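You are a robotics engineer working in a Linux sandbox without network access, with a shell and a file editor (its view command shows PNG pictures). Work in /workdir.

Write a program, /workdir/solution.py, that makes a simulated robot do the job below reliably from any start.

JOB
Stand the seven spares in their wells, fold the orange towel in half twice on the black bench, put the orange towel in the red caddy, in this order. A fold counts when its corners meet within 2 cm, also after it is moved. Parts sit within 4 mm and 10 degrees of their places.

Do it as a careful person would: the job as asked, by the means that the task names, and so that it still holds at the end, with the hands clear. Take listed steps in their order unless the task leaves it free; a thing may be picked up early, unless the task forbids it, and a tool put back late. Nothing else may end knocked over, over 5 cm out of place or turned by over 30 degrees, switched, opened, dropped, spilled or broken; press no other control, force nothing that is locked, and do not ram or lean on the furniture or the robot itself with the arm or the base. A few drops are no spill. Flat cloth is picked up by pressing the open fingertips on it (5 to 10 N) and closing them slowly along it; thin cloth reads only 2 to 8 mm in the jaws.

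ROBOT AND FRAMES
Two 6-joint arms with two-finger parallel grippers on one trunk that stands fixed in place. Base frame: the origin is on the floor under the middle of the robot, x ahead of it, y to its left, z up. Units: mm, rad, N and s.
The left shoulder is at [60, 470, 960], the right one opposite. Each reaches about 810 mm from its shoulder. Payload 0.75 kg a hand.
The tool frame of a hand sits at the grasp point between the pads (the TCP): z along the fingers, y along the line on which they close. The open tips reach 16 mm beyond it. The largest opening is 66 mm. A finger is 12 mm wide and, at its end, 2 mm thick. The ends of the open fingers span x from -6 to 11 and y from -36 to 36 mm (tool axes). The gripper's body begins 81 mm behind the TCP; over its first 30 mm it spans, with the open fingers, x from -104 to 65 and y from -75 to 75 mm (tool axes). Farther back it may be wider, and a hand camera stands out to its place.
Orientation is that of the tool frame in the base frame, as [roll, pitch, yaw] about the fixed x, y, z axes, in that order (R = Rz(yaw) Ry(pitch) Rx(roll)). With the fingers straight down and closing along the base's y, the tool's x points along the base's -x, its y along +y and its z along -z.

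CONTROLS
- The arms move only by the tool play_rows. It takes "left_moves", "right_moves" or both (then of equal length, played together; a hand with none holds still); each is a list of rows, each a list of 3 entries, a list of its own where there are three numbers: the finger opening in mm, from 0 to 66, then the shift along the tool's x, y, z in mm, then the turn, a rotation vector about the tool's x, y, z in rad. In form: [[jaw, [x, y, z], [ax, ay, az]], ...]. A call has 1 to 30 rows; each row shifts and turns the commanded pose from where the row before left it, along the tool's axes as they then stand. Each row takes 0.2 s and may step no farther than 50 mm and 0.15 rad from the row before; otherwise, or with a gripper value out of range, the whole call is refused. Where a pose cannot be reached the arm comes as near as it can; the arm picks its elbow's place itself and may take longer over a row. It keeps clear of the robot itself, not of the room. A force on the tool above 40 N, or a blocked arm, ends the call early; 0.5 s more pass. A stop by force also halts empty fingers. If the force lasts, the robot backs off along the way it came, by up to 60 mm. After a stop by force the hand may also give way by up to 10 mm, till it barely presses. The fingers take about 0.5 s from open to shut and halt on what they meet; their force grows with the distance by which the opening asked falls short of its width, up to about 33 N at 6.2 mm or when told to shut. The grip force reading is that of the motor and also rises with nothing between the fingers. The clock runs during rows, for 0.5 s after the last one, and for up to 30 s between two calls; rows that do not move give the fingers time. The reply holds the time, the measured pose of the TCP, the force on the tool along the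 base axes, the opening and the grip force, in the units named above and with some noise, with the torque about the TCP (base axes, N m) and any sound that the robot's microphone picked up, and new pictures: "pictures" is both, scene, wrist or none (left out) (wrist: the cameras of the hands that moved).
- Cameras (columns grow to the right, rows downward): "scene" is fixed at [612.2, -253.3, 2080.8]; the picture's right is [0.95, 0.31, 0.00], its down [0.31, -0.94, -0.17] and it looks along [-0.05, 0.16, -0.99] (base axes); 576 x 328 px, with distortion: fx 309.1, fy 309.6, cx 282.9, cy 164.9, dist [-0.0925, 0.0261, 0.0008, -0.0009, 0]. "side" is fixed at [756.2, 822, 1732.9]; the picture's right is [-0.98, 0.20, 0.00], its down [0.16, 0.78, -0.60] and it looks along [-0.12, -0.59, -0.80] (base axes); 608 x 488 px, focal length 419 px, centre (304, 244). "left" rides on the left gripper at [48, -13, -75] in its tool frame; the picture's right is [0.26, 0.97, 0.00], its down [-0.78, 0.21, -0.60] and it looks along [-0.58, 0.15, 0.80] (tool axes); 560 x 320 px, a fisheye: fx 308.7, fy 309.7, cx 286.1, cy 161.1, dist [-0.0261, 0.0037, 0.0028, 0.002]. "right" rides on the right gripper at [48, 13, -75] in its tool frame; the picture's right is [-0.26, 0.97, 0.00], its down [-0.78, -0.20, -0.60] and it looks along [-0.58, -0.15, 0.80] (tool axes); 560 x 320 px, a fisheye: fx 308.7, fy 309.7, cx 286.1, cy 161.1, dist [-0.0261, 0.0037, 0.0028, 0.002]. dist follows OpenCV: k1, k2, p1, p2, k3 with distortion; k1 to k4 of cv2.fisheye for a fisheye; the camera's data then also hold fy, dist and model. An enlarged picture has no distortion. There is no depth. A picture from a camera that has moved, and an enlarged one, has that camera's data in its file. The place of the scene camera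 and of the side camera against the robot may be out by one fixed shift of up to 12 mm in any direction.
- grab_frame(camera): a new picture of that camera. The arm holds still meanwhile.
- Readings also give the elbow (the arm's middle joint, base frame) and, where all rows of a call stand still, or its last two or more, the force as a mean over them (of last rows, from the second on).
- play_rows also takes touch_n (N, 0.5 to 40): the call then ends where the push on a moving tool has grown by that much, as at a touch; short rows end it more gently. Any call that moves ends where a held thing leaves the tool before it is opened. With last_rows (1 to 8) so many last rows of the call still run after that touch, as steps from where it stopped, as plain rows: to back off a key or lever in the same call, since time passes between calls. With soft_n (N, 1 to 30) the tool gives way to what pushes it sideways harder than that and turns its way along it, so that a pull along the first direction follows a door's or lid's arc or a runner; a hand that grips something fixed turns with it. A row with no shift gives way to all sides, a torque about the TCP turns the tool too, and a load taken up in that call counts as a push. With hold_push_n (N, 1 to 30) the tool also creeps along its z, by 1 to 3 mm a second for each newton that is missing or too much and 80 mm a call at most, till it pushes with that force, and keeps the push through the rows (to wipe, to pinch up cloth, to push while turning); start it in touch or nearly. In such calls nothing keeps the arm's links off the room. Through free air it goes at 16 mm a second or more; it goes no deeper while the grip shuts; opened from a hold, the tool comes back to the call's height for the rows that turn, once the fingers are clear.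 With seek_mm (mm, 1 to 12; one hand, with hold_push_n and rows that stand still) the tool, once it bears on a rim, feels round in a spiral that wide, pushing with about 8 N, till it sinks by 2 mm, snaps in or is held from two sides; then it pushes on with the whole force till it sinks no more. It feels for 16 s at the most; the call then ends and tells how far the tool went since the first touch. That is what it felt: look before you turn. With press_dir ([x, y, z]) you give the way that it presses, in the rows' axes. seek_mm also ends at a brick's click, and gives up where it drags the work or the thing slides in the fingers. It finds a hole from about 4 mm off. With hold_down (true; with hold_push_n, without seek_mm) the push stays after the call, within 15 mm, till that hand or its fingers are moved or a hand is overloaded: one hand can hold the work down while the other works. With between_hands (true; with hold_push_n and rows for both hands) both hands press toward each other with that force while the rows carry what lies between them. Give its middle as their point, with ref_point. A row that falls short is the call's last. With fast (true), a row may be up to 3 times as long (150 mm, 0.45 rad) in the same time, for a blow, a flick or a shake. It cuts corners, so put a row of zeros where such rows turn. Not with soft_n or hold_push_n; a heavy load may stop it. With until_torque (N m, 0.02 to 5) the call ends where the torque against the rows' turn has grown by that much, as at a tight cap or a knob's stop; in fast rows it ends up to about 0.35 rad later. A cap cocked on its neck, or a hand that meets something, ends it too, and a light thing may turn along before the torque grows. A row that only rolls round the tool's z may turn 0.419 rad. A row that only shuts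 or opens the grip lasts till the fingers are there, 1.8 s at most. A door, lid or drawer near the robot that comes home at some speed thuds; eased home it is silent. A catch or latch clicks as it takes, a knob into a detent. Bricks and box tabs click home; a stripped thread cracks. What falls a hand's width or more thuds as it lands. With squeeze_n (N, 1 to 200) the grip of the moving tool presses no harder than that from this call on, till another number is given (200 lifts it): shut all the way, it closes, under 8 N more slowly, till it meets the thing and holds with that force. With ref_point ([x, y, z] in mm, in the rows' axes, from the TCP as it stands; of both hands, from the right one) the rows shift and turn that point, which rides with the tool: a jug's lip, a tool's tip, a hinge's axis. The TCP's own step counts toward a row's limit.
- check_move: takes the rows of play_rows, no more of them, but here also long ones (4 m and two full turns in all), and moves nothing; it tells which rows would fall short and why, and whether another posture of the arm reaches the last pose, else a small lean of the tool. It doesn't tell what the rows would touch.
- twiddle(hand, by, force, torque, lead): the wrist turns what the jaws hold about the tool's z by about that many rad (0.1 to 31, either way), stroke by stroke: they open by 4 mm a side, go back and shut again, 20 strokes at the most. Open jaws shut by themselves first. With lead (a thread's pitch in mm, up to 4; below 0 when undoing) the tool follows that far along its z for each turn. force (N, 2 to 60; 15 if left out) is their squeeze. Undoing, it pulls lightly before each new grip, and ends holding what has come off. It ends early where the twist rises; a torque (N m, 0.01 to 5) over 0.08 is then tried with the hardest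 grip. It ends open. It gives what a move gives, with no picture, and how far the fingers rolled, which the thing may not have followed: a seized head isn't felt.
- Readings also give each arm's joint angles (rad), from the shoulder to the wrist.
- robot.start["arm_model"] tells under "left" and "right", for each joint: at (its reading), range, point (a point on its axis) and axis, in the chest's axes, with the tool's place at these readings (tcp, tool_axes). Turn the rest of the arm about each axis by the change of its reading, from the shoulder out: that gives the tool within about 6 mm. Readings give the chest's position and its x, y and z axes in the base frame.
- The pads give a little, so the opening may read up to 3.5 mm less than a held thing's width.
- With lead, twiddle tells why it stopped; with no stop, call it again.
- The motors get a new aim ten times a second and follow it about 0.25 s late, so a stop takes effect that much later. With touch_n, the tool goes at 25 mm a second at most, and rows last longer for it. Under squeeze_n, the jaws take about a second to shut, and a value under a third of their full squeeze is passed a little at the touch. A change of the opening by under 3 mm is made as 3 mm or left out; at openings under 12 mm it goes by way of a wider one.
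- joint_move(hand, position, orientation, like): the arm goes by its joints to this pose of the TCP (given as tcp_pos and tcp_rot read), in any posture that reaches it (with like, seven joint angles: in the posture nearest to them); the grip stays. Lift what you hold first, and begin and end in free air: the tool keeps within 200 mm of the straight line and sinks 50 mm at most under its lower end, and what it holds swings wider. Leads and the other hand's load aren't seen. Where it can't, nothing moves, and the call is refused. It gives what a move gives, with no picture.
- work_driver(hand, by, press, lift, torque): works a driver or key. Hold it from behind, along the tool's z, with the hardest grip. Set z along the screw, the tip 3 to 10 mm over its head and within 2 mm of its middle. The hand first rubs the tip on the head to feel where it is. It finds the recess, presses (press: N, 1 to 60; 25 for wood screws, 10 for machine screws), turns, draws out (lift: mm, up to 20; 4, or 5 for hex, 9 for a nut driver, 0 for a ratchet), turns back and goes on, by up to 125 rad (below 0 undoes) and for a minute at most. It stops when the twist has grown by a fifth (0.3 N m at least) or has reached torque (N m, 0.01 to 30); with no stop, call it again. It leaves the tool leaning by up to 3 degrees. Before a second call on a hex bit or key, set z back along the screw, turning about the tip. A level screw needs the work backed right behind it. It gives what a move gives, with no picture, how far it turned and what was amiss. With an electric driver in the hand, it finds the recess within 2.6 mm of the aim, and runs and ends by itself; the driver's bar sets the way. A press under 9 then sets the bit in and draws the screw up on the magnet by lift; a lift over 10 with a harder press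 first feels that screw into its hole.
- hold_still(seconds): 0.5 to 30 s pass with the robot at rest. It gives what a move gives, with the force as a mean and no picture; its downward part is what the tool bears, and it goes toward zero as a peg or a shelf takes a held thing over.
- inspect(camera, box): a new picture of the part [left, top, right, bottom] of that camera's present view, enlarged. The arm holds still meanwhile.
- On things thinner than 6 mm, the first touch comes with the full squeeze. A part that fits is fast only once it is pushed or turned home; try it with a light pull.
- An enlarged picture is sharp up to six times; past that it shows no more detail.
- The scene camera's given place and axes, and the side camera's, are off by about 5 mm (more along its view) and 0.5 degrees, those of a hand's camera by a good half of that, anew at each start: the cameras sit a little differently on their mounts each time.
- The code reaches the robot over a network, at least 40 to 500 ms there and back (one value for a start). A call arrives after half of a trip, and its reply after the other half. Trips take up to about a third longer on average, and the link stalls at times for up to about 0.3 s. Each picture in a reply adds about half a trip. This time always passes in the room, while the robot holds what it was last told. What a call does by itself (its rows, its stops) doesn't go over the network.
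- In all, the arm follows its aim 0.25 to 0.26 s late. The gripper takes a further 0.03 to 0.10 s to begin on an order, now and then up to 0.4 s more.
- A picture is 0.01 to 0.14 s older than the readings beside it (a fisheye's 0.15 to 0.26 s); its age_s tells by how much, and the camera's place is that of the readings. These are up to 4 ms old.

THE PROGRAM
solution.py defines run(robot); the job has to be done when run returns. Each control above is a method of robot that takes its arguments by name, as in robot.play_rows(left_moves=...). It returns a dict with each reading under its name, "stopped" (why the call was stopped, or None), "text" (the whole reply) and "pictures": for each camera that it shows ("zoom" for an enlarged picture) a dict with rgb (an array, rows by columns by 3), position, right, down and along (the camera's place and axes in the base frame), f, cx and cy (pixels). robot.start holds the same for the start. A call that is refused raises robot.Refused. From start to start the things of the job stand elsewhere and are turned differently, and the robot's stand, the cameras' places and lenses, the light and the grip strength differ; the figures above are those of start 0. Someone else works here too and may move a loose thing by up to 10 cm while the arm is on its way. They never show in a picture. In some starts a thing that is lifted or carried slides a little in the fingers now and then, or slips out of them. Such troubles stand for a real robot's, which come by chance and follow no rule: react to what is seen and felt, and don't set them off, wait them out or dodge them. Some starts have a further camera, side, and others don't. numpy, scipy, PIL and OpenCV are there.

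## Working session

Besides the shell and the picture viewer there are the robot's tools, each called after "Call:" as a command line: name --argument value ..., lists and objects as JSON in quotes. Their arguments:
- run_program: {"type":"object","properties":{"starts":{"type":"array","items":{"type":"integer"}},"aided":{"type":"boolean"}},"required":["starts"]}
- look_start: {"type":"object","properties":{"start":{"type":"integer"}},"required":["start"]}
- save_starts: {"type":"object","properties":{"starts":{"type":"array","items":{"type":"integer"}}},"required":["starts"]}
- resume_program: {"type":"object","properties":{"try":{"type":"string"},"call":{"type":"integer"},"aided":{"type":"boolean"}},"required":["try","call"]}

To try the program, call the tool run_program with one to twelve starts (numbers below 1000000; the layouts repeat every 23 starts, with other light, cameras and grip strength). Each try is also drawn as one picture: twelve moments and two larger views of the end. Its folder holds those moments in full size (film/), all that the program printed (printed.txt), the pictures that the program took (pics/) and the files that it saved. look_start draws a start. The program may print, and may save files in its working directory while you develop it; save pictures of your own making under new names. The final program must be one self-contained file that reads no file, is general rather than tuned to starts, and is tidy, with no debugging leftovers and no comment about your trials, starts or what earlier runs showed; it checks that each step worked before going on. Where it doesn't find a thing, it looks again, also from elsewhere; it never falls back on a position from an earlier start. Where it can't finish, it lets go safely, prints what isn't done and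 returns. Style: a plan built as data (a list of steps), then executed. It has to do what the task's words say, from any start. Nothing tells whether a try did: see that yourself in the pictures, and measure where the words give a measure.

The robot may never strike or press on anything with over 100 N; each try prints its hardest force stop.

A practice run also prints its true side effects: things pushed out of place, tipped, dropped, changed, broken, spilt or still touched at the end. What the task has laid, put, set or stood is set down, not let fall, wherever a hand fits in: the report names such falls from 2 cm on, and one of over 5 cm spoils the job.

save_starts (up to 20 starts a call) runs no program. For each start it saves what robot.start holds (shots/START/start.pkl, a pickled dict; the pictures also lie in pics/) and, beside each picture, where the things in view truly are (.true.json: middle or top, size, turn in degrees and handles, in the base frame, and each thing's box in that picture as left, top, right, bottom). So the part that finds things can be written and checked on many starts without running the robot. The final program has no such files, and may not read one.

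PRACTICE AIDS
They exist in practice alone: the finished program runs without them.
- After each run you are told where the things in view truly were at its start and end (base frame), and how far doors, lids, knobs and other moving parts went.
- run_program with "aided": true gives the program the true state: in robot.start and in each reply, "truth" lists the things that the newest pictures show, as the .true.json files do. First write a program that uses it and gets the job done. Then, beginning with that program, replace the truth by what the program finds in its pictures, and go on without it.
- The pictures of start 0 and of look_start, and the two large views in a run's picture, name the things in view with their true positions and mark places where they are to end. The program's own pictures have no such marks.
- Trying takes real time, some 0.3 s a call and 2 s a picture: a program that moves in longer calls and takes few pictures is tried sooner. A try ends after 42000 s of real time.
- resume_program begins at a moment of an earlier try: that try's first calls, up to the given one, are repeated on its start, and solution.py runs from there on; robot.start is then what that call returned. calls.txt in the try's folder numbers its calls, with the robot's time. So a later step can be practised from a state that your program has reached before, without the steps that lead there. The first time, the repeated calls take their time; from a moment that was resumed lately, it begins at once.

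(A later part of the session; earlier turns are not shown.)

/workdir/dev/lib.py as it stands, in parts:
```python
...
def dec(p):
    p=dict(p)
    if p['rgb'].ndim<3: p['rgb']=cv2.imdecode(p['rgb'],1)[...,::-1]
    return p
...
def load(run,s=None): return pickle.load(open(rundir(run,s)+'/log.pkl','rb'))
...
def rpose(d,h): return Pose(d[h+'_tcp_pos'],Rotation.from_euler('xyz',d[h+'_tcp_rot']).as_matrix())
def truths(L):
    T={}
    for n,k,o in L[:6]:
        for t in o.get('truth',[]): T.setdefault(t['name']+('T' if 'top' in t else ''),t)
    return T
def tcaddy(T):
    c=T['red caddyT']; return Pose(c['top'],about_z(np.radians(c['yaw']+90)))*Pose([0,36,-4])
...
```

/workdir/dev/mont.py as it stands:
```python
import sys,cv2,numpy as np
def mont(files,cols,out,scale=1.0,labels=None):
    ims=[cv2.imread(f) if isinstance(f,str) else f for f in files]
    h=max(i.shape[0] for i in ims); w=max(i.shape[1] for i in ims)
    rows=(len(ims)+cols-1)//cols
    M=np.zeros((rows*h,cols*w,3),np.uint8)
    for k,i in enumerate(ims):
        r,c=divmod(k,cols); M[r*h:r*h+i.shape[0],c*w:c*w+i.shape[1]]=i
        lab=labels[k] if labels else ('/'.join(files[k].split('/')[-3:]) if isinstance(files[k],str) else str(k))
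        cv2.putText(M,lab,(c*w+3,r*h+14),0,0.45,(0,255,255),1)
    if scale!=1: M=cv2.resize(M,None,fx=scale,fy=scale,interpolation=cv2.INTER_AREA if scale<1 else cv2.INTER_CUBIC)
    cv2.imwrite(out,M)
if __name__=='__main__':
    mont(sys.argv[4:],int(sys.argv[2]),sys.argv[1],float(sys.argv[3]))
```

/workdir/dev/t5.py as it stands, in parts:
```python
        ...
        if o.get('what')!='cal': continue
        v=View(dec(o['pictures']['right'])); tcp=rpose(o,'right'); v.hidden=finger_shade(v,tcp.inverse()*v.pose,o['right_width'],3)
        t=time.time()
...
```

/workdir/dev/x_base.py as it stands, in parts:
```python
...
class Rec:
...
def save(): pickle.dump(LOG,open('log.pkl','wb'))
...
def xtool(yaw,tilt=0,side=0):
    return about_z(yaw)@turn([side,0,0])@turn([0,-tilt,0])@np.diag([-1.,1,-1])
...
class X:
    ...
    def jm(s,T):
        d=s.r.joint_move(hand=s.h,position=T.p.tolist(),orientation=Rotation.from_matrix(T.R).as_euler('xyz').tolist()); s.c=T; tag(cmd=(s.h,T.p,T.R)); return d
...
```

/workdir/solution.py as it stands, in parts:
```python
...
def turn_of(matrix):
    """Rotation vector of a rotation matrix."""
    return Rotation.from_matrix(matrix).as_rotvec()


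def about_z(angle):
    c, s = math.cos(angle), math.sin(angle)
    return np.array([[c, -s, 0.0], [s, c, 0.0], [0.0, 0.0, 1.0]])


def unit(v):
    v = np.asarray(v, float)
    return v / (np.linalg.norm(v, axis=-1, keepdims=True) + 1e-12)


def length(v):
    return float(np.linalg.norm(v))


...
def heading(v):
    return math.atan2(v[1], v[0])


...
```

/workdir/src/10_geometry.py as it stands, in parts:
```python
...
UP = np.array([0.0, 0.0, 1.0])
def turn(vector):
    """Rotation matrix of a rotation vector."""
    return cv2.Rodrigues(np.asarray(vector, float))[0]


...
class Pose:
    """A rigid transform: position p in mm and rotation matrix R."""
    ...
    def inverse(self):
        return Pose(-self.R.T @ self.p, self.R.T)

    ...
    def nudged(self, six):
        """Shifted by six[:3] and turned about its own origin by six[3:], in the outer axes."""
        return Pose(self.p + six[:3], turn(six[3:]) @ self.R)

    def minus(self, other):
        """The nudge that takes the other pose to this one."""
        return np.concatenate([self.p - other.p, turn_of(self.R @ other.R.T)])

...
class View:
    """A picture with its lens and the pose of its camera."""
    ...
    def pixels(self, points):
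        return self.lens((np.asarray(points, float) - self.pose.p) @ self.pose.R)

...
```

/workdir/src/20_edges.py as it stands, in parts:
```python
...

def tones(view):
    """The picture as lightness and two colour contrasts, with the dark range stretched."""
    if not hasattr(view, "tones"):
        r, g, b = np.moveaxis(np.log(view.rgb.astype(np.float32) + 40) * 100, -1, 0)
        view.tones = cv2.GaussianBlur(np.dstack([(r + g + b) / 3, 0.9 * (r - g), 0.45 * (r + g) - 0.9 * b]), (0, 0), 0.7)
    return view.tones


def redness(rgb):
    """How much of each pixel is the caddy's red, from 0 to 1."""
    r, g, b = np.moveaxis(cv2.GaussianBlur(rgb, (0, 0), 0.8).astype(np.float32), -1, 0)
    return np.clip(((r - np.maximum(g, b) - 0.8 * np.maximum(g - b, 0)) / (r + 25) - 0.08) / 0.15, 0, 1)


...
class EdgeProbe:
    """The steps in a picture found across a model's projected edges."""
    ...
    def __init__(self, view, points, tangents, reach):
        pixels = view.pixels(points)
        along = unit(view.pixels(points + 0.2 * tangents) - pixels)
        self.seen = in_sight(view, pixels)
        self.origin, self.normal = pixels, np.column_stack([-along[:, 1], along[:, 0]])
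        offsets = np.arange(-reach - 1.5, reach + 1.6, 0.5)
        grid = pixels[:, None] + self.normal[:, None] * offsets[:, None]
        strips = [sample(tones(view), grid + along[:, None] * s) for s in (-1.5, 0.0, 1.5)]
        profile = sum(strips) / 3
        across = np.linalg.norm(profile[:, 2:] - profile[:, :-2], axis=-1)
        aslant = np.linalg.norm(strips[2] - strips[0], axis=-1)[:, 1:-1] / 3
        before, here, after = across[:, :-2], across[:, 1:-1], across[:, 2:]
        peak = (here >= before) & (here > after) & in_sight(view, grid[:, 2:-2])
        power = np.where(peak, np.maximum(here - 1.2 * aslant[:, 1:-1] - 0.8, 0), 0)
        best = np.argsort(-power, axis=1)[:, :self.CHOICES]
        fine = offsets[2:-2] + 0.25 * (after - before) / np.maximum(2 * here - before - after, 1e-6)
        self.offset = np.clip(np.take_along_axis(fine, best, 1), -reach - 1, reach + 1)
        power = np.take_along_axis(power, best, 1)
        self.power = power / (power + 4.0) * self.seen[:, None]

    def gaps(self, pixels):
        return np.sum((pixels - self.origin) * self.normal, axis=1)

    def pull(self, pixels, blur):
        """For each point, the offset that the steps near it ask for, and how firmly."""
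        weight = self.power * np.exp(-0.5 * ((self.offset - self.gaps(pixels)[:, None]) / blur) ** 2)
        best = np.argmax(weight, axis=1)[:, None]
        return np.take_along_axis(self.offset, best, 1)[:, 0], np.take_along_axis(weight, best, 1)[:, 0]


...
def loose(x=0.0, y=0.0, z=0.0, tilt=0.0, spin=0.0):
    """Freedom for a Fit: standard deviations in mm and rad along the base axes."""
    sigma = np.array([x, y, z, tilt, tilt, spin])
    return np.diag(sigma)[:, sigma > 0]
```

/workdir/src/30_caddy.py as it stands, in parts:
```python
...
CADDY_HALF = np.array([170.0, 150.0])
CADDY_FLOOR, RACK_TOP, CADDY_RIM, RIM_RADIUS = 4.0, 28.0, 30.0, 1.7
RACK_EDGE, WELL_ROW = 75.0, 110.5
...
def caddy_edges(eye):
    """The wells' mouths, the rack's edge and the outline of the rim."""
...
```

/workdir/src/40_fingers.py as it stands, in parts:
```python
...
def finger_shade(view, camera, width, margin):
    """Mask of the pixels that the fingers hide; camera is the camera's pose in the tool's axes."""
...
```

View /workdir/view/a.png

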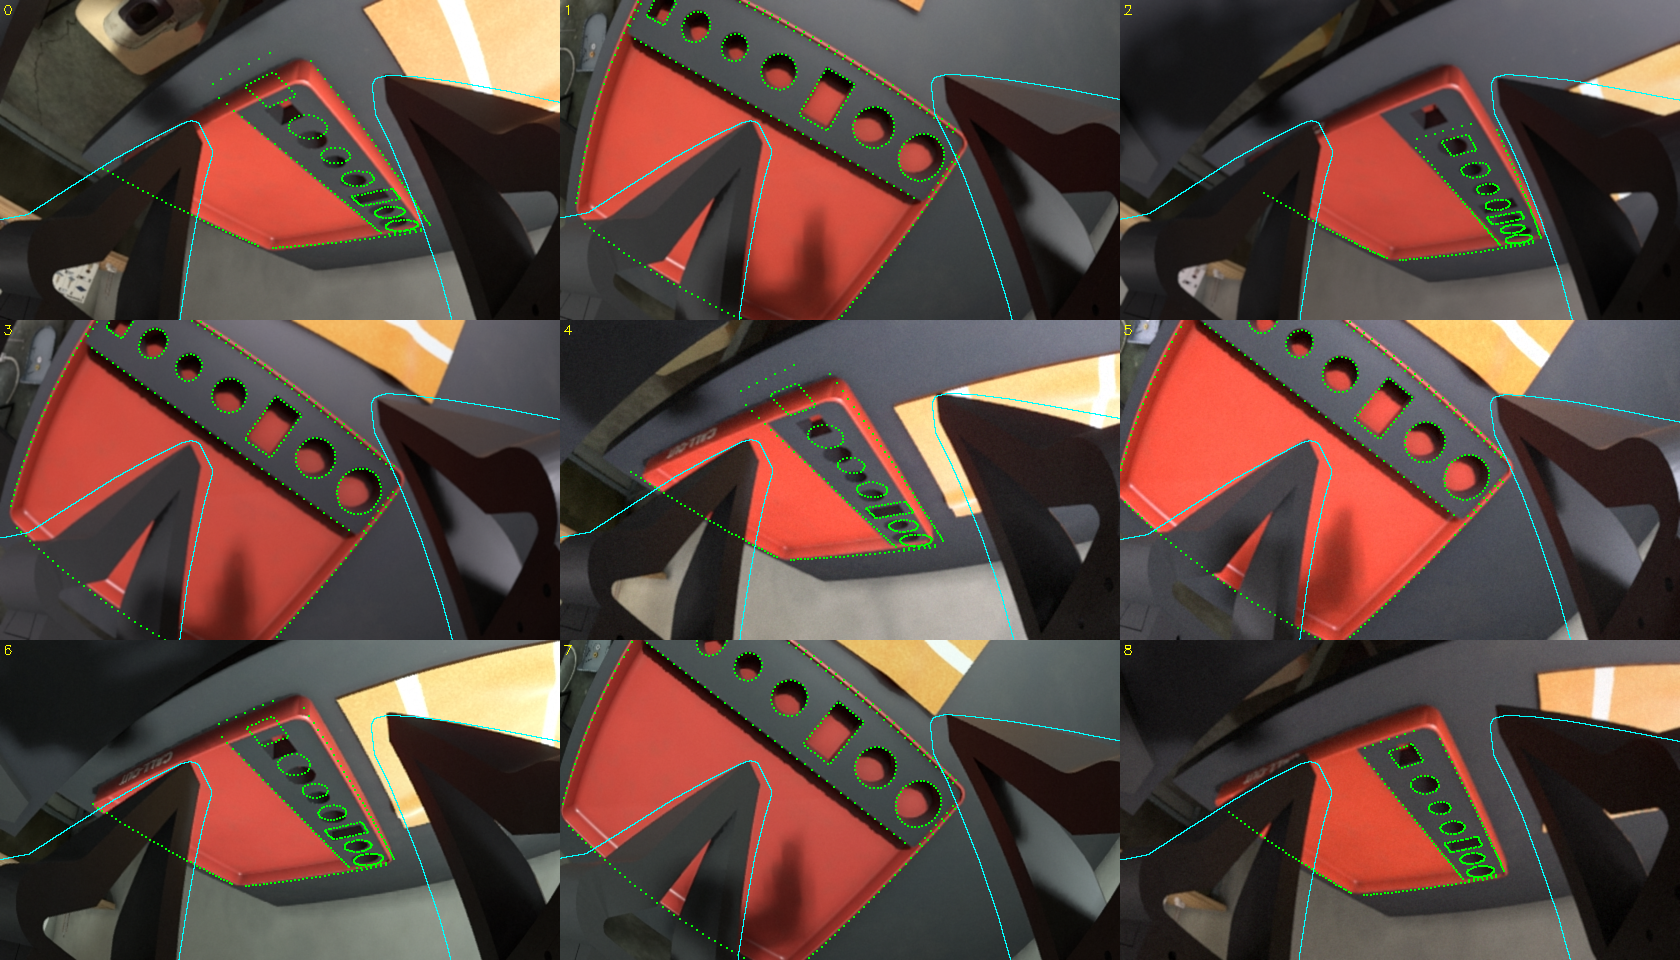

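```bash
cd /workdir/dev; cat > kin0.py <<'E'
from lib import *
AX=np.array([[0,0,1],[0,1,0],[0,1,0],[0,0,1],[0,1,0],[0,0,1]],float)
OFF=np.array([[60,-470,912],[0,0,48],[59.55,0,300],[0,0,200],[0,0,100],[0,0,104.7],[-.1,0,95]])
MASS=[(0.8,[0,0,30]),(0.8,[15,0,200]),(0.32,[0,0,110]),(0.41,[0,0,50]),(0.115,[0,0,50]),(0.7,[0,0,10])]
def chain(q,dO=None):
    T=Pose();F=[]
    for i in range(6):
        T=T*Pose(OFF[i]+(0 if dO is None else dO[i]),turn(AX[i]*q[i])); F.append(T)
    return F,T*Pose(OFF[6])
def torq(q):
    F,_=chain(q); t=[]
    for i in range(6):
        t.append(sum(np.cross(F[j](MASS[j][1])-F[i].p,[0,0,-9.81e-3*MASS[j][0]]) for j in range(i,6))@(F[i].R@AX[i]))
    return np.array(t)
CAM=Pose([47.97,12.91,-73.58],turn([-0.4483,-0.5827,1.7594]))
E
cat > t6.py <<'E'
from kin0 import *
import lib
D=pickle.load(open('cal.pkl','rb'))
def model(x,d):
    q=d['q'][[0,1,3,4,5,6]]
    if 'tau' not in d: d['tau']=torq(q); d['T0']=chain(q)[1]
    T=chain(q+x[:6]+x[18:24]*d['tau'])[1]*d['T0'].inverse()*Pose(*d['tcp'])
    return Pose([450,-300,760]).nudged(x[6:12])*Pose([-450,300,-760])*T*Pose().nudged(x[12:18])
sig=np.array([.03]*6+[1,1,1,.001,.001,.006]+[3,3,3,.005,.005,.005]+[.005,.005,.005,.02,.02,.02])
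V=[]
for s,ds in D.items():
    g=[d for d in ds if d['score']>.36]
    def res(x): return np.concatenate([Pose(*d['true']).minus(model(x*sig,d))*[1,1,1,200,200,200] for d in g]+[x])
    r=least_squares(res,np.zeros(len(sig)),loss='soft_l1'); x=r.x*sig
    print(s,np.degrees(x[:6]),x[6:9],x[12:15],np.degrees(x[18:]),np.median(abs(r.fun[:-len(x)].reshape(-1,6)),0)*1.5)
    L=load(6,s); C=tcaddy(truths(L))
    for d,o in zip(ds,[o for n,k,o in L if o.get('what')=='cal']):
        v=View(dec(o['pictures']['right'])); tcp=rpose(o,'right'); v.hidden=finger_shade(v,CAM,o['right_width'],4)
        v.mount=tcp.inverse()*v.pose
        v.pose=C.inverse()*model(x,d)*v.mount; v.d=d; v.C=C; v.s=s; V.append(v)
def refit(v,re):
    c=v.pose.p
    def ed(eye):
        p,t=lib.caddy_edges(eye+c); return p-c,t
    f=Fit([v],ed,Pose(c),loose(8,8,8,.02,.02),re)
    v.pose=Pose(c)*f.pose.inverse()*v.pose; v.score=f.score; v.share=f.share; v.spread=f.spread
for v in V: refit(v,(10,6,3,2))
print(np.mean([v.score for v in V]))
W0=dict(WELLS)
for top in (22,23,24,25,26,27,28):
  for rr in (1.7,):
    lib.RACK_TOP=top; lib.RIM_RADIUS=rr
    for v in V: refit(v,(5,3,2,1.5))
    print(top,rr,np.mean([v.score for v in V]))
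pickle.dump([(v.s,v.pose.p,v.pose.R) for v in V],open('cal2.pkl','wb'))
E
python3 t6.py
```

```text
1 [ 0.49 -1.49  1.09 -1.5   0.44  0.02] [2.28 0.79 0.4 ] [-0.85 -1.98  1.6 ] [-0.    0.07 -0.08 -0.3   0.62  0.  ] [0.6  0.69 0.98 0.62 0.86 0.78]
3 [-1.18 -0.86  0.46  1.89  1.44  0.53] [2.38 0.23 0.29] [ 0.52 -0.09 -0.76] [-0.    0.01 -0.06 -0.12  0.61  0.  ] [0.52 1.34 1.01 2.15 1.   0.88]
4 [ 1.56  0.18  0.06 -3.95 -1.63 -2.9 ] [-2.65 -0.56 -0.09] [ 1.09  0.83 -5.61] [ 0.   -0.   -0.03 -0.47 -0.51  0.  ] [0.43 0.75 1.12 0.56 1.05 0.81]
6 [ 1.21 -0.68  0.81 -3.13 -0.73  2.11] [-1.04  0.13 -0.27] [-1.68 -2.17  1.77] [ 0.    0.05 -0.19 -0.01  0.25  0.  ] [0.54 0.3  1.02 0.89 0.52 0.97]
19 [ 0.01 -0.93 -0.23  0.05 -0.4  -2.11] [-0.99  0.1   0.17] [-2.84 -0.66 -2.7 ] [0.   0.08 0.06 0.67 0.25 0.  ] [0.58 1.27 0.81 1.97 1.3  0.78]
0.4665801618529981
22 1.7 0.40272623672469304
23 1.7 0.4429316670140875
24 1.7 0.4451310330575497
25 1.7 0.44078012534167216
26 1.7 0.42690678589488573
27 1.7 0.4203535203599558
28 1.7 0.4065280716145026
```

```bash
cd /workdir/dev; cat > t7.py <<'E'
exec(open('t6.py').read().split('W0=dict')[0])
names=list(WELLS); W0=dict(WELLS)
for v in V: v.c0=v.centre.copy(); v.f0=v.focal.copy()
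def setp(y):
    lib.RACK_TOP=24+y[0]; lib.WELL_ROW=110.5+y[1]; lib.RACK_EDGE=75+y[2]; lib.RIM_RADIUS=1.7+y[3]
    for i,n in enumerate(names): lib.WELLS[n]=(W0[n][0]+y[4+i],W0[n][1])
    lib.grow=y[11]
    for v in V: v.centre=v.c0+y[12:14]
_we=lib.well_edges
def we(n,step=3.5):
    p,t=_we(n,step); return p+np.cross(t,UP)*lib.grow,t
lib.well_edges=we
y=np.zeros(14); setp(y)
for it in range(6):
    N=np.eye(14)*.1; b=np.zeros(14); rs=[]
    for v in V:
        refit(v,(6,4,3,2))
        if v.score<.4: continue
        eye=v.pose.p.copy(); p,t=lib.caddy_edges(eye); pr=EdgeProbe(v,p,t,3); px=v.pixels(p); goal,w=pr.pull(px,1.0)
        J=[]
        for i in range(14):
            e=np.zeros(14); e[i]=1e-4; setp(y+e); J.append(pr.gaps(v.pixels(lib.caddy_edges(eye)[0]))/1e-4)
        setp(y); J=np.array(J).T
        K=np.array([pr.gaps(v.pixels(Pose().nudged(e*1e-5)(p)))/1e-5 for e in np.eye(6)]).T
        sw=np.sqrt(w)[:,None]; J*=sw; K*=sw; r=goal*sw[:,0]
        Pm=lambda A:A-K@np.linalg.lstsq(K,A,rcond=None)[0]
        J=Pm(J); r=Pm(r); N+=J.T@J; b+=J.T@r; rs.append(np.sqrt((r**2).sum()/w.sum()))
    y+=np.linalg.solve(N,b); setp(y); print(y,np.mean([v.score for v in V]),np.mean(rs),len(rs))
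print(np.sqrt(np.diag(np.linalg.inv(N))))
out={}
for v in V:
    refit(v,(3,2,2)); T=v.C*v.pose*v.mount.inverse(); d=dict(v.d); d.pop('T0'); d.pop('tau'); d.update(true=(T.p,T.R),score=v.score,share=v.share,spread=v.spread); out.setdefault(v.s,[]).append(d)
pickle.dump(out,open('cal3.pkl','wb'))
E
python3 t7.py | tail -8
```

```text
0.4665801618529981
[ 0.4   0.18  0.16 -0.15  0.1   0.13  0.16  0.14 -0.01 -0.06 -0.17 -0.26 -0.16  0.94] 0.5032781208350353 0.4790757651680082 139
[ 0.45  0.24  0.16 -0.29  0.04  0.18  0.22  0.22  0.09  0.02 -0.1  -0.33  0.23  0.99] 0.5557826991897576 0.42537286327535473 145
[ 0.49  0.26  0.16 -0.33 -0.01  0.18  0.23  0.22  0.1   0.01 -0.11 -0.35  0.34  1.  ] 0.5710161049639673 0.41136908816929674 146
[ 0.51  0.28  0.17 -0.35 -0.04  0.17  0.22  0.21  0.08 -0.01 -0.13 -0.35  0.4   0.95] 0.573416445396025 0.4114099758094822 147
[ 0.51  0.29  0.18 -0.35 -0.05  0.15  0.2   0.2   0.07 -0.02 -0.13 -0.35  0.43  0.95] 0.5743535368037598 0.4090383301003988 146
[ 0.51  0.29  0.18 -0.35 -0.05  0.15  0.21  0.2   0.08 -0.02 -0.14 -0.35  0.41  0.95] 0.5755172253900777 0.40941516364651487 147
[0.03 0.03 0.04 0.01 0.05 0.06 0.06 0.07 0.07 0.08 0.08 0.01 0.39 0.29]
```

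```bash
cd /workdir; python3 - <<'E'
import re
s=open('src/20_edges.py').read()
a=s.index('def tones'); b=s.index('def redness')
s=s[:a]+'''def tones(view):
    """The picture as lightness and two colour contrasts."""
    if not hasattr(view, "tones"):
        r, g, b = np.moveaxis(255 * (view.rgb.astype(np.float32) / 255) ** GAMMA, -1, 0)
        view.tones = cv2.GaussianBlur(np.dstack([(r + g + b) / 3, CHROMA * (r - g), CHROMA * (0.5 * (r + g) - b)]), (0, 0), 0.7)
    return view.tones


'''+s[b:]
s=s.replace('''        power = np.where(peak, np.maximum(here - 1.2 * aslant[:, 1:-1] - 0.8, 0), 0)
''','''        power = np.where(peak, np.maximum(here - 1.2 * aslant[:, 1:-1] - 0.8, 0), 0) * 100 / (profile[:, 2:-2, 0] + 40)
''')
s=s.replace('def tones','GAMMA, CHROMA = 1.0, 0.9\n\n\ndef tones',1)
open('src/20_edges.py','w').write(s)
E
cd dev; for g in "1.0,0.9" "1.5,0.9" "1.0,0.4" "2.2,0.5"; do sed "2i lib.GAMMA,lib.CHROMA=$g\nfor v in V: del v.tones" t7.py > t7b.py; echo $g; python3 t7b.py | tail -2 | head -1; done
```

```text
1.0,0.9
[ 0.9   0.21  0.08 -0.4  -0.18 -0.13 -0.09 -0.03 -0.07  0.01  0.13 -0.16 -0.01  0.56] 0.6648332513784907 0.3021293698271849 150
1.5,0.9
[ 1.16  0.16  0.03 -0.4  -0.19 -0.17 -0.12 -0.02  0.04  0.16  0.37  0.01  0.04  0.47] 0.7056384123162329 0.255151426378706 150
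1.0,0.4
[ 0.93  0.14 -0.02 -0.43 -0.19 -0.13 -0.08 -0.   -0.01  0.07  0.21 -0.18  0.17  0.49] 0.6333112693156244 0.29727472322047904 150
2.2,0.5
[ 1.37  0.15  0.02 -0.5  -0.26 -0.24 -0.17 -0.01  0.15  0.33  0.64  0.16  0.22  0.18] 0.6454975680191463 0.253296205682377 149
```

```bash
cd /workdir; python3 - <<'E'
s=open('src/20_edges.py').read()
a=s.index('GAMMA, CHROMA'); b=s.index('def redness')
s=s[:a]+'''GAMMA = 1.8


def tones(view):
    """The picture as lightness and two colour contrasts, in nearly linear light."""
    if not hasattr(view, "tones"):
        r, g, b = np.moveaxis(((view.rgb.astype(np.float32) + 12) / 255) ** GAMMA, -1, 0)
        view.tones = cv2.GaussianBlur(np.dstack([(r + g + b) / 3, 0.8 * (r - g), 0.4 * (r + g) - 0.8 * b]), (0, 0), 0.7)
    return view.tones


'''+s[b:]
s=s.replace('''        power = np.where(peak, np.maximum(here - 1.2 * aslant[:, 1:-1] - 0.8, 0), 0) * 100 / (profile[:, 2:-2, 0] + 40)
''','''        light = profile[:, 2:-2, 0]
        grey = 255 * light ** (1 / GAMMA)
        step = (here - 1.2 * aslant[:, 1:-1]) * grey / (GAMMA * light)
        power = np.where(peak, np.maximum(step - 0.8, 0), 0) * 100 / (grey + 30)
''')
open('src/20_edges.py','w').write(s)
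E
sed -i 's/4.0, 28.0, 30.0, 1.7/4.0, 25.0, 30.0, 1.25/' src/30_caddy.py
cd dev; python3 t7.py | tail -2 | head -1
cat > t8.py <<'E'
from kin0 import *
D=pickle.load(open('cal3.pkl','rb'))
def model(x,d):
    q=d['q'][[0,1,3,4,5,6]]
    if 'tau' not in d: d['tau']=torq(q); d['T0']=chain(q)[1]
    T=chain(q+x[:6]+x[18:24]*d['tau']+x[24:30]*np.tanh(d['tau']/.05)+x[30:36]*d['dir']+x[36:42]*(q-[.5,.4,1.5,0,1.2,0]),np.outer([0,0,x[42],x[43],0,0],UP))[1]*d['T0'].inverse()*Pose(*d['tcp'])
    return Pose([450,-300,760]).nudged(x[6:12])*Pose([-450,300,-760])*T*Pose().nudged(x[12:18])
base=np.array([.03]*6+[1,1,1,.001,.001,.006]+[3,3,3,.005,.005,.005]+[.005,.005,.005,.02,.02,.02]+[.01]*6+[.01]*6+[.02]*6+[2,2])
for name,on in (('offs',[]),('sag',[18]),('lash',[24]),('dir',[30]),('gain',[36]),('len',[42]),('base',[-1]),('all',[18,24,30,36,42,-1])):
  idx=list(range(18))+[i for o in on if o>0 for i in range(o,min(o+6,44))]
  sig=base.copy()
  if -1 in on: sig[6:12]=[4,4,4,.01,.01,.01]
  print(name)
  for s,ds in D.items():
    for a,b in zip([ds[0]]+ds,ds): b['dir']=np.clip((b['q']-a['q'])[[0,1,3,4,5,6]]/.02,-1,1)
    g=[d for d in ds if d['score']>.5]
    def full(x): y=np.zeros(44); y[idx]=x; return y*sig
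    def res(x): return np.concatenate([Pose(*d['true']).minus(model(full(x),d))*[3,3,3,700,700,700] for d in g]+[x])
    x=np.zeros(len(idx))
    for it in range(2):
        r=res(x); J=np.array([(res(x+e*.01)-r)/.01 for e in np.eye(len(x))]).T; x-=np.linalg.lstsq(J,r,rcond=None)[0]
    r=res(x)[:-len(x)].reshape(-1,6)/[3,3,3,.7,.7,.7]; x=full(x)
    print('  ',s,np.sqrt((r**2).mean(0)),*[np.degrees(x[o:o+6]) if 0<o<42 else x[42:] if o>0 else (x[6:9],np.degrees(x[9:12])) for o in (on or [0])], x[12:15] if name in('offs','all') else '')
E
python3 t8.py
```

```text
[ 1.25  0.13 -0.01 -0.43 -0.21 -0.18 -0.12  0.01  0.1   0.25  0.5   0.05  0.09  0.37] 0.689814809606403 0.247762792429504 150
offs
   1 [0.28 0.31 0.32 1.58 1.24 0.97] (array([ 2.04,  0.82, -0.34]), array([-0.04, -0.08,  0.09])) [ 0.22 -1.22 -1.26]
   3 [0.24 0.35 0.27 1.85 1.08 1.06] (array([4.48, 1.45, 0.17]), array([-0.01, -0.21,  0.39])) [ 2.15  0.7  -3.91]
   4 [0.32 0.41 0.49 2.52 2.83 1.31] (array([-3.46, -0.72, -0.78]), array([-0.23, -0.09, -0.54])) [ 0.71  0.8  -4.09]
   6 [0.34 0.27 0.46 2.24 3.14 1.1 ] (array([-1.28,  0.24, -1.76]), array([-0.26, -0.09, -0.59])) [-1.19 -1.94  0.82]
   19 [0.24 0.32 0.38 1.39 0.9  0.92] (array([-2.13, -0.26, -1.1 ]), array([ 0.03,  0.13, -0.51])) [-2.51  0.5  -3.52]
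sag
   1 [0.3  0.29 0.28 1.42 1.18 0.96] [ 0.    0.01 -0.09 -0.28  0.    0.  ] 
   3 [0.25 0.34 0.24 1.41 0.92 0.9 ] [-0.   -0.01 -0.08 -0.58 -0.21  0.  ] 
   4 [0.35 0.41 0.47 2.13 2.69 1.34] [ 0.    0.02 -0.07  0.03 -0.44  0.  ] 
   6 [0.36 0.29 0.45 2.15 2.96 1.12] [-0.    0.01 -0.05 -0.03 -0.34  0.  ] 
   19 [0.25 0.31 0.34 1.42 0.92 0.92] [-0.   -0.   -0.06 -0.03  0.03  0.  ] 
lash
   1 [0.29 0.31 0.32 1.45 1.15 0.99] [ 0.    0.    0.01 -0.05 -0.01  0.  ] 
   3 [0.26 0.37 0.26 1.49 0.96 0.9 ] [-0.   -0.    0.02 -0.09 -0.03  0.  ] 
   4 [0.33 0.41 0.5  2.43 2.82 1.32] [ 0.    0.01  0.01  0.01 -0.05  0.  ] 
   6 [0.34 0.27 0.46 2.23 3.14 1.1 ] [ 0.    0.    0.   -0.   -0.01  0.  ] 
   19 [0.24 0.32 0.37 1.39 0.89 0.92] [ 0.    0.01 -0.04 -0.    0.01  0.  ] 
dir
   1 [0.28 0.3  0.31 1.57 1.23 0.98] [-0.    0.02  0.02  0.01  0.01 -0.  ] 
   3 [0.24 0.34 0.26 1.81 1.09 0.91] [-0.01  0.    0.02  0.03  0.02 -0.03] 
   4 [0.33 0.42 0.49 2.34 2.75 1.34] [-0.01  0.03  0.01  0.    0.04 -0.01] 
   6 [0.32 0.26 0.46 2.24 3.07 1.09] [ 0.    0.03  0.02 -0.    0.03 -0.02] 
   19 [0.24 0.32 0.35 1.31 0.9  0.89] [-0.01  0.02  0.03 -0.02  0.02 -0.04] 
gain
   1 [0.29 0.29 0.28 1.44 1.15 0.99] [-0.01  0.14  0.14  0.18  0.11  0.  ] 
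   3 [0.26 0.31 0.22 1.36 0.96 0.88] [-0.08  0.11  0.24  0.35  0.26 -0.03] 
   4 [0.31 0.4  0.48 2.22 2.73 1.38] [ 0.05  0.27  0.19 -0.07  0.25  0.01] 
   6 [0.33 0.28 0.44 2.11 3.02 1.14] [ 0.07  0.27  0.18 -0.08  0.19  0.  ] 
   19 [0.24 0.31 0.3  1.4  0.94 0.84] [ 0.03  0.15  0.18 -0.04  0.14 -0.02] 
len
   1 [0.28 0.3  0.3  1.58 1.24 0.98] [0.61 0.5 ] 
   3 [0.24 0.32 0.23 1.83 1.09 1.05] [0.92 1.  ] 
   4 [0.3  0.39 0.5  2.53 2.83 1.31] [0.45 0.21] 
   6 [0.34 0.26 0.45 2.24 3.14 1.1 ] [0.39 0.38] 
   19 [0.23 0.33 0.32 1.38 0.91 0.92] [0.5  0.83] 
base
   1 [0.28 0.31 0.33 1.55 1.2  0.99] (array([2.31, 0.9 , 0.23]), array([-0.  , -0.15,  0.08])) 
   3 [0.24 0.33 0.31 1.64 0.88 1.04] (array([5.7 , 0.43, 1.8 ]), array([ 0.09, -0.38,  0.19])) 
   4 [0.32 0.41 0.47 2.5  2.82 1.32] (array([-4.68,  0.96, -1.78]), array([-0.33, -0.01, -0.23])) 
   6 [0.33 0.27 0.46 2.17 3.11 1.14] (array([-2.4 ,  1.9 , -2.84]), array([-0.36, -0.02, -0.3 ])) 
   19 [0.24 0.32 0.34 1.37 0.96 0.9 ] (array([-3.11,  0.96, -2.32]), array([-0.02,  0.25, -0.32])) 
all
   1 [0.29 0.29 0.25 1.36 1.2  0.96] [-0.    0.02 -0.05 -0.15  0.14  0.  ] [ 0.   -0.02  0.02 -0.01 -0.01 -0.  ] [-0.01  0.01  0.   -0.02  0.   -0.  ] [0.01 0.07 0.13 0.1  0.12 0.  ] [-0.29  0.31] (array([ 1.58,  0.56, -1.17]), array([-0.11, -0.03,  0.08])) [ 0.15 -1.27 -1.5 ]
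   3 [0.23 0.27 0.21 1.28 0.95 0.81] [ 0.    0.09 -0.03 -0.17  0.06  0.  ] [-0.   -0.04  0.   -0.01 -0.03 -0.  ] [-0.02 -0.01 -0.01 -0.01  0.01 -0.02] [-0.01 -0.2   0.34  0.12  0.23 -0.03] [-0.75  0.34] (array([ 4.45, -0.16,  0.97]), array([-0.02, -0.24,  0.19])) [ 2.01  0.55 -4.09]
   4 [0.36 0.39 0.42 2.05 2.42 1.35] [-0.    0.1  -0.01  0.11 -1.02 -0.  ] [ 0.   -0.08 -0.01  0.01  0.09  0.  ] [-0.01 -0.01 -0.02  0.   -0.   -0.01] [ 0.   -0.2   0.31  0.29  0.09  0.01] [-0.73  0.21] (array([-5.22,  0.79, -2.99]), array([-0.42,  0.09, -0.25])) [ 0.59  0.64 -4.64]
   6 [0.36 0.28 0.41 2.06 2.6  1.15] [ 0.   -0.07  0.14 -0.44 -1.13 -0.  ] [ 0.    0.03 -0.06 -0.01  0.11 -0.  ] [-0.    0.01  0.01 -0.    0.02 -0.02] [ 0.06  0.82  0.3  -0.19 -0.09  0.01] [-1.39 -0.34] (array([-2.17,  2.13, -3.62]), array([-0.41,  0.06, -0.33])) [-1.19 -2.03 -0.01]
   19 [0.24 0.3  0.25 1.21 0.89 0.74] [-0.    0.02 -0.06 -0.31  0.05  0.  ] [-0.   -0.02 -0.04  0.    0.01  0.  ] [-0.02  0.02  0.01 -0.02  0.01 -0.03] [ 0.01 -0.04  0.16 -0.03  0.16 -0.02] [-0.3   0.21] (array([-3.9 ,  0.68, -2.71]), array([-0.05,  0.31, -0.33])) [-2.63  0.37 -3.5 ]
```

```bash
cd /workdir/dev; cat > t9.py <<'E'
from kin0 import *
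def ik(T,q0):
    return least_squares(lambda q:chain(q)[1].minus(T)*[1,1,1,200,200,200],q0).x
for s in (1,3,4,6,19):
    L=load(6,s); O=[o for n,k,o in L if o.get('what')=='cal']
    Q=np.array([o['right_joint angles'] for o in O])[:,[0,1,3,4,5,6]]
    E=np.array([rpose(o,'right').minus(chain(q)[1]) for o,q in zip(O,Q)]); print(s,'fk err',E.mean(0)[:3],E.std(0)[:3],1000*E.std(0)[3:])
    C=np.array([ik(Pose(*o['cmd'][1:]),q) for o,q in zip(O,Q)])
    tau=np.array([torq(q) for q in Q])[1:]
    d=np.diff(C,axis=0); e=(Q-C)[1:]*1000
    for j in range(6):
        m=abs(d[:,j])>.04; A=np.column_stack([np.ones(m.sum()),np.sign(d[m,j]),tau[m,j]-tau[m,j].mean()]); x=np.linalg.lstsq(A,e[m,j],rcond=1e-6)[0]
        print('   ',j,x,np.std(A@x-e[m,j]).round(1),'tau',tau[:,j].mean().round(2), (np.round(e[m,j][d[m,j]>0]).astype(int),np.round(e[m,j][d[m,j]<0]).astype(int)) if s==1 else '')
E
python3 t9.py
```

```text
1 fk err [-0.01 -0.06 -0.09] [0.25 0.28 0.32] [1.31 1.21 1.02]
    0 [ 0.48 -3.26  0.  ] 3.4 tau 0.0 (array([ 0, -7, -6, -4, -7, -3, -3,  0,  7, -3, -7,  1, -3, -4, -4, -1]), array([ 2,  6,  5, -5,  7,  5,  3,  7,  5,  0,  8,  2]))
    1 [ 15.86 -11.12   3.79] 6.1 tau 6.67 (array([12, 14, 20,  7,  6,  9, 13,  9,  2, 10,  2, 13]), array([22, 23, 35, 21, 28, 41, 30, 26, 11,  4, 18, 11, 23]))
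    2 [ 8.51 -4.37  9.51] 7.9 tau 3.35 (array([  8,  -2,   0,   2,   2, -17,  13,   4,  -9,  20,   0,   2,  16]), array([10, 10, -2, 20, 19, 21, 13, 16, 17, 13, 14, 23,  9]))
    3 [ 1.   -1.4  15.41] 2.9 tau 0.01 (array([ 0, -9, -2, -2, -2, -5, -3, -1, -5, -4,  4, -1,  1, -1]), array([ 2, -4,  4,  6,  8,  2,  0,  6,  8, 13,  5,  5,  1,  2]))
    4 [ 0.72 -2.6  -1.38] 4.7 tau -0.06 (array([ 2, -5, -3,  0, -5, -1,  3, -4,  0, -7, -3,  1]), array([ 3,  8, 12,  4, -3, -4, 13, -1, -5,  9,  0,  6,  0]))
    5 [-1.79 -5.49 -0.  ] 4.0 tau 0.0 (array([ -6, -10,  -7,  -9, -11, -11,  -7,  -6,  -7,   4,  -8,  -7, -16,  -3,  -2,  -4, -14]), array([-1,  8,  8,  4,  5,  3,  5,  2, -1,  4,  3]))
3 fk err [-0.05 -0.02 -0.03] [0.26 0.26 0.31] [1.12 1.13 1.02]
    0 [-1.67 -3.28  0.  ] 3.7 tau 0.0 
    1 [ 9.81 -6.98  2.9 ] 6.3 tau 6.0 
    2 [12.61 -6.34  5.01] 7.8 tau 3.18 
    3 [-1.07 -1.36 11.95] 2.7 tau 0.02 
    4 [-1.37 -0.18 19.94] 4.0 tau -0.11 
    5 [-5.13 -4.79  0.  ] 5.6 tau 0.0 
4 fk err [ 0.02  0.03 -0.07] [0.3  0.23 0.26] [0.99 1.15 1.16]
    0 [-2.53 -5.74  0.  ] 5.8 tau 0.0 
    1 [10.71 -6.05  1.82] 6.8 tau 5.98 
    2 [10.14 -4.27 15.3 ] 6.2 tau 3.23 
    3 [-0.8  -1.98  7.67] 3.8 tau 0.01 
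    4 [ 0.44 -0.99 26.24] 4.5 tau -0.08 
    5 [-4.49 -6.18  0.  ] 8.9 tau -0.0 
6 fk err [0.02 0.03 0.03] [0.25 0.27 0.29] [1.06 1.04 1.13]
    0 [-1.5  -5.26  0.  ] 3.1 tau 0.0 
    1 [10.11 -5.37  2.51] 6.5 tau 5.65 
    2 [ 8.56 -3.6  10.07] 7.2 tau 3.18 
    3 [-0.65 -1.1  18.3 ] 3.3 tau 0.02 
    4 [ 1.46 -0.76 11.72] 3.6 tau -0.12 
    5 [-3.78 -6.77  0.  ] 5.2 tau 0.0 
19 fk err [ 0.04 -0.08 -0.07] [0.28 0.21 0.3 ] [0.9  1.15 0.96]
    0 [ 0.08 -4.52  0.  ] 2.6 tau 0.0 
    1 [ 9.44 -6.71  2.97] 5.7 tau 5.65 
    2 [10.9  -6.71 -1.76] 6.1 tau 3.18 
    3 [-0.83 -2.29  6.93] 2.7 tau 0.01 
    4 [-1.09 -1.54  4.21] 3.5 tau -0.12 
    5 [-3.08 -5.37  0.  ] 4.6 tau 0.0 
```

```bash
cd /workdir; cat > src/50_kinematics.py <<'E'
# ---------------------------------------------------------------- arm kinematics

class Linkage:
    """The geometry of one arm: waist, shoulder, elbow and a three-axis wrist."""

    def __init__(self, model, chest):
        joints = [i for i, (low, high) in enumerate(model["range"]) if high > low]
        undo, points, axes = Pose(chest), [], []
        for i in joints:
            point, axis = np.array(model["point"][i]), unit(model["axis"][i])
            points.append(undo(point))
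            axes.append(np.round(undo.R @ axis))
            back = turn(-axis * model["at"][i])
            undo = undo * Pose(point - back @ point, back)
        self.joints, self.points = joints, np.array(points)
        self.signs, self.axes = np.sum(axes, axis=1), np.abs(axes)
        self.limits = np.sort(np.array(model["range"])[joints] * self.signs[:, None])
        self.tcp = undo(model["tcp"])
        self.shoulder = self.points[1]
        self.upper = self.points[2] - self.points[1]
        self.fore = length(self.points[4] - self.points[2])
        self.hand = length(self.tcp - self.points[4])
        self.span = length(self.upper) + self.fore

    def chain(self, q):
        """The tool's pose, and each joint's place and axis, at these joint angles."""
        pose, points, axes = Pose(), [], []
        for point, axis, angle in zip(self.points, self.axes, q):
            points.append(pose(point))
            axes.append(pose.R @ axis)
            R = turn(axis * angle)
            pose = pose * Pose(point - R @ point, R)
        return pose * Pose(self.tcp), np.array(points), np.array(axes)

    def forward(self, q):
        return self.chain(q)[0]

    def jacobian(self, q, point=None):
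        pose, points, axes = self.chain(q)
        return np.vstack([np.cross(axes, (pose.p if point is None else point) - points).T, axes.T])

    def inverse(self, pose):
        """Joint angles for a tool pose, with the elbow up and the wrist bent downward."""
        wrist = pose.p - self.hand * pose.R[:, 2] - self.shoulder
        upper, slant = length(self.upper), math.atan2(self.upper[0], self.upper[2])
        far = float(np.clip(length(wrist), 60.0, self.span - 1e-6))
        bend = math.acos((far ** 2 - upper ** 2 - self.fore ** 2) / (2 * upper * self.fore))
        lift = math.atan2(self.fore * math.sin(bend), upper + self.fore * math.cos(bend))
        waist, elbow = heading(wrist), bend + slant
        shoulder = math.atan2(length(wrist[:2]), wrist[2]) - lift - slant
        W = (about_z(waist) @ turn([0, shoulder + elbow, 0])).T @ pose.R
        return np.array([waist, shoulder, elbow, math.atan2(W[1, 2], W[0, 2]),
                         math.acos(np.clip(W[2, 2], -1, 1)), math.atan2(W[2, 1], -W[2, 0])])

    def ease(self, pose):
        """How far the pose is from the limits of the arm, in rad; negative where it can't be held well."""
        q = self.inverse(pose)
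        stretch = (self.span - 8 - length(pose.p - self.hand * pose.R[:, 2] - self.shoulder)) / 100
        return float(min(np.min(q - self.limits[:, 0]) - 0.12, np.min(self.limits[:, 1] - q) - 0.12,
                         q[4] - 0.2, 1.5 - abs(q[3]), stretch))


E
cat > dev/x3.py <<'E'
def run(robot):
    r=Rec(robot)
    np.set_printoptions(precision=1,suppress=True,linewidth=170)
    try:
        K=Linkage(robot.start['arm_model']['right'],robot.start['chest position'])
        Rh=X(r,'right')
        Rh.jm(Pose([480,-260,860],xtool(0)))
        q0=K.inverse(Rh.c)
        def play(qs):
            rows=[]
            for q in qs:
                T=K.forward(q); D=Rh.c.inverse()*T; rows.append([66,D.p.tolist(),turn_of(D.R).tolist()]); Rh.c=T
            d=r.play_rows(right_moves=rows); return (K.inverse(rpose(d,'right'))-q0)*1000,d
        for a in list(range(0,30,3))+list(range(30,-12,-2))+list(range(-12,14,2)):
            q,d=play([q0+a/1000]*2); print(a,q,d['right_contact_force'])
        for per in (1,2):
          for A in (10,20,30):
            for st in (40,-40):
                play([q0+st/2000,q0+st/1000]); q1,_=play([q0+st/2000,q0+st/4000,q0])
                n=24//per
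                q,d=play([q0+A/1000*(1-i/n)*(-1)**i for i in range(n) for _ in range(per)]+[q0]); print('dither',per,A,st,q1,q,d['right_contact_force'])
        d=r.hold_still(seconds=20); print((K.inverse(rpose(d,'right'))-q0)*1000)
    finally: save()
E
cat src/00* src/10* src/50* dev/x_base.py dev/x3.py > solution.py
```

```text
(no output)
```

Call:
run_program --starts '[4]'

```text
start 4: the program crashed; ended at 88 s after 60 calls; force stops 0; side effects: none; picture: runs/007_start4/film.png
truly, at the start (base frame, mm): grease pot middle [420.0, 323.0, 761.0], turned 46.0 degrees; small descaler bottle middle [289.0, 490.0, 779.0], turned 40.0 degrees; yellow thermostat carton middle [391.0, 439.0, 772.0], turned 123.0 degrees; drain valve middle [294.0, 571.0, 765.0], turned 87.0 degrees; anode rod middle [275.0, 391.0, 785.0], turned -94.0 degrees; sealant stick middle [702.0, 420.0, 773.0], turned -34.0 degrees; blue lamp carton middle [572.0, 433.0, 764.0], turned 19.0 degrees; orange towel middle [449.0, 48.0, 741.0], its own corners [[339.0, -162.0, 740.0], [591.0, -139.0, 742.0], [554.0, 257.0, 740.0], [311.0, 236.0, 740.0]], 97% lying open; black bench top [588.0, 26.0, 737.0], turned -89.0 degrees; red caddy top [459.0, -372.0, 741.0], turned -89.0 degrees; red caddy middle [459.0, -336.0, 752.0], turned -89.0 degrees
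truly, at the end (base frame, mm): grease pot middle [420.0, 323.0, 761.0], turned 46.0 degrees; small descaler bottle middle [289.0, 490.0, 779.0], turned 40.0 degrees; yellow thermostat carton middle [391.0, 439.0, 772.0], turned 123.0 degrees; drain valve middle [294.0, 571.0, 765.0], turned 87.0 degrees; anode rod middle [275.0, 391.0, 785.0], turned -94.0 degrees; sealant stick middle [702.0, 420.0, 773.0], turned -34.0 degrees; blue lamp carton middle [572.0, 433.0, 764.0], turned 19.0 degrees; orange towel middle [449.0, 48.0, 741.0], its own corners [[339.0, -162.0, 740.0], [591.0, -139.0, 742.0], [554.0, 257.0, 740.0], [311.0, 236.0, 740.0]], 97% lying open; black bench top [588.0, 26.0, 737.0], turned -89.0 degrees; red caddy top [459.0, -372.0, 741.0], turned -89.0 degrees; red caddy middle [459.0, -336.0, 752.0], turned -89.0 degrees
8, -2.1]
2 [ 8.  36.8 12.4  3.2  5.6 12.5] [-0.4, 0.7, -1.6]
0 [ 6.9 33.1 11.6 -0.3  4.8  5.9] [1.5, 0.9, -1.4]
-2 [ 5.1 30.1 12.1 -3.4  1.9  5.6] [0.6, 0.8, -1.0]
-4 [ 2.3 29.6  7.2 -4.1  1.9  0.2] [1.2, 0.5, -2.2]
-6 [-1.1 26.1  5.  -2.7 -0.8 -3.6] [0.6, 0.8, -2.8]
-8 [-1.  25.   3.4 -6.7 -0.9 -1.7] [-0.4, -0.1, -1.8]
-10 [-6.1 25.5 -5.4 -8.8 -0.6 -5.9] [1.1, 0.4, -2.7]
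-12 [ -8.6  22.7  -4.7 -10.2  -5.7  -7.6] [0.4, 0.0, -1.4]
-10 [ -8.6  23.1  -6.1 -10.7 -10.   -7.3] [2.8, 1.1, -1.0]
-8 [ -8.8  23.3  -7.3  -4.7  -7.3 -10.2] [3.7, 1.4, -1.4]
-6 [-8.3 23.2 -5.7 -5.3 -3.  -9.6] [4.5, 1.2, -0.7]
-4 [-8.4 22.5 -3.6 -4.8 -3.5 -9.9] [2.3, 1.5, 0.1]
-2 [-8.3 22.   4.9  0.7 -6.  -7.2] [1.7, 0.5, -0.5]
0 [-6.2 21.8  5.1 -1.2 -5.3 -4.1] [1.4, 0.0, 0.3]
2 [-4.  20.4  6.2 -1.7  0.9 -1.8] [0.1, -0.4, -0.5]
4 [-3.4 21.9  5.3  6.4  3.5 -0.8] [0.7, 0.3, 1.1]
6 [ 1.4 22.4  4.7  5.7 17.4  5.2] [-3.8, -1.8, 0.0]
8 [ 3.3 22.5  4.1  6.3 12.2  6.8] [0.3, 0.6, 0.8]
10 [ 5.7 22.2  6.1  4.9 12.2  9.8] [0.2, 0.1, 0.3]
12 [ 5.5 21.9 11.2 14.5 10.8  9.3] [0.9, -0.4, 1.8]
dither 1 10 40 [ 5.2 36.3  4.4  5.2 11.8  4. ] [ 0.9 26.3  5.8  0.4  3.5 -1.1] [-1.1, 0.4, -0.6]
dither 1 10 -40 [-6.4  9.4  1.4 -4.2 -1.2 -6.2] [-2.5 16.5  6.  -0.1  1.   1. ] [1.1, 0.6, 1.0]
dither 1 20 40 [ 7.3 36.4  7.2  0.9  7.6  8. ] [ 1.5 20.1  6.4 -4.  -1.2  4.8] [0.5, 0.2, 0.6]
dither 1 20 -40 [-11.2   1.7   9.    0.3  -1.9  -7.8] [-1.1 24.4  8.8 -1.6  1.1  0.9] [1.4, 0.2, -0.8]
Traceback (most recent call last):
  File "solution.py", line 272, in run
    q,d=play([q0+A/1000*(1-i/n)*(-1)**i for i in range(n) for _ in range(per)]+[q0]); print('dither',per,A,st,q1,q,d['right_contact_force'])
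        ~~~~^^^^^^^^^^^^^^^^^^^^^^^^^^^^^^^^^^^^^^^^^^^^^^^^^^^^^^^^^^^^^^^^^^^^^^^^
  File "solution.py", line 264, in play
    d=r.play_rows(right_moves=rows); return (K.inverse(rpose(d,'right'))-q0)*1000,d
  File "solution.py", line 221, in g
    t=time.time(); d=f(**k); o=s.strip(d); o['wall']=time.time()-t; LOG.append((n,k,o))
                     ~^^^^^
Refused: row 2 steps farther than a row can; nothing moved
```

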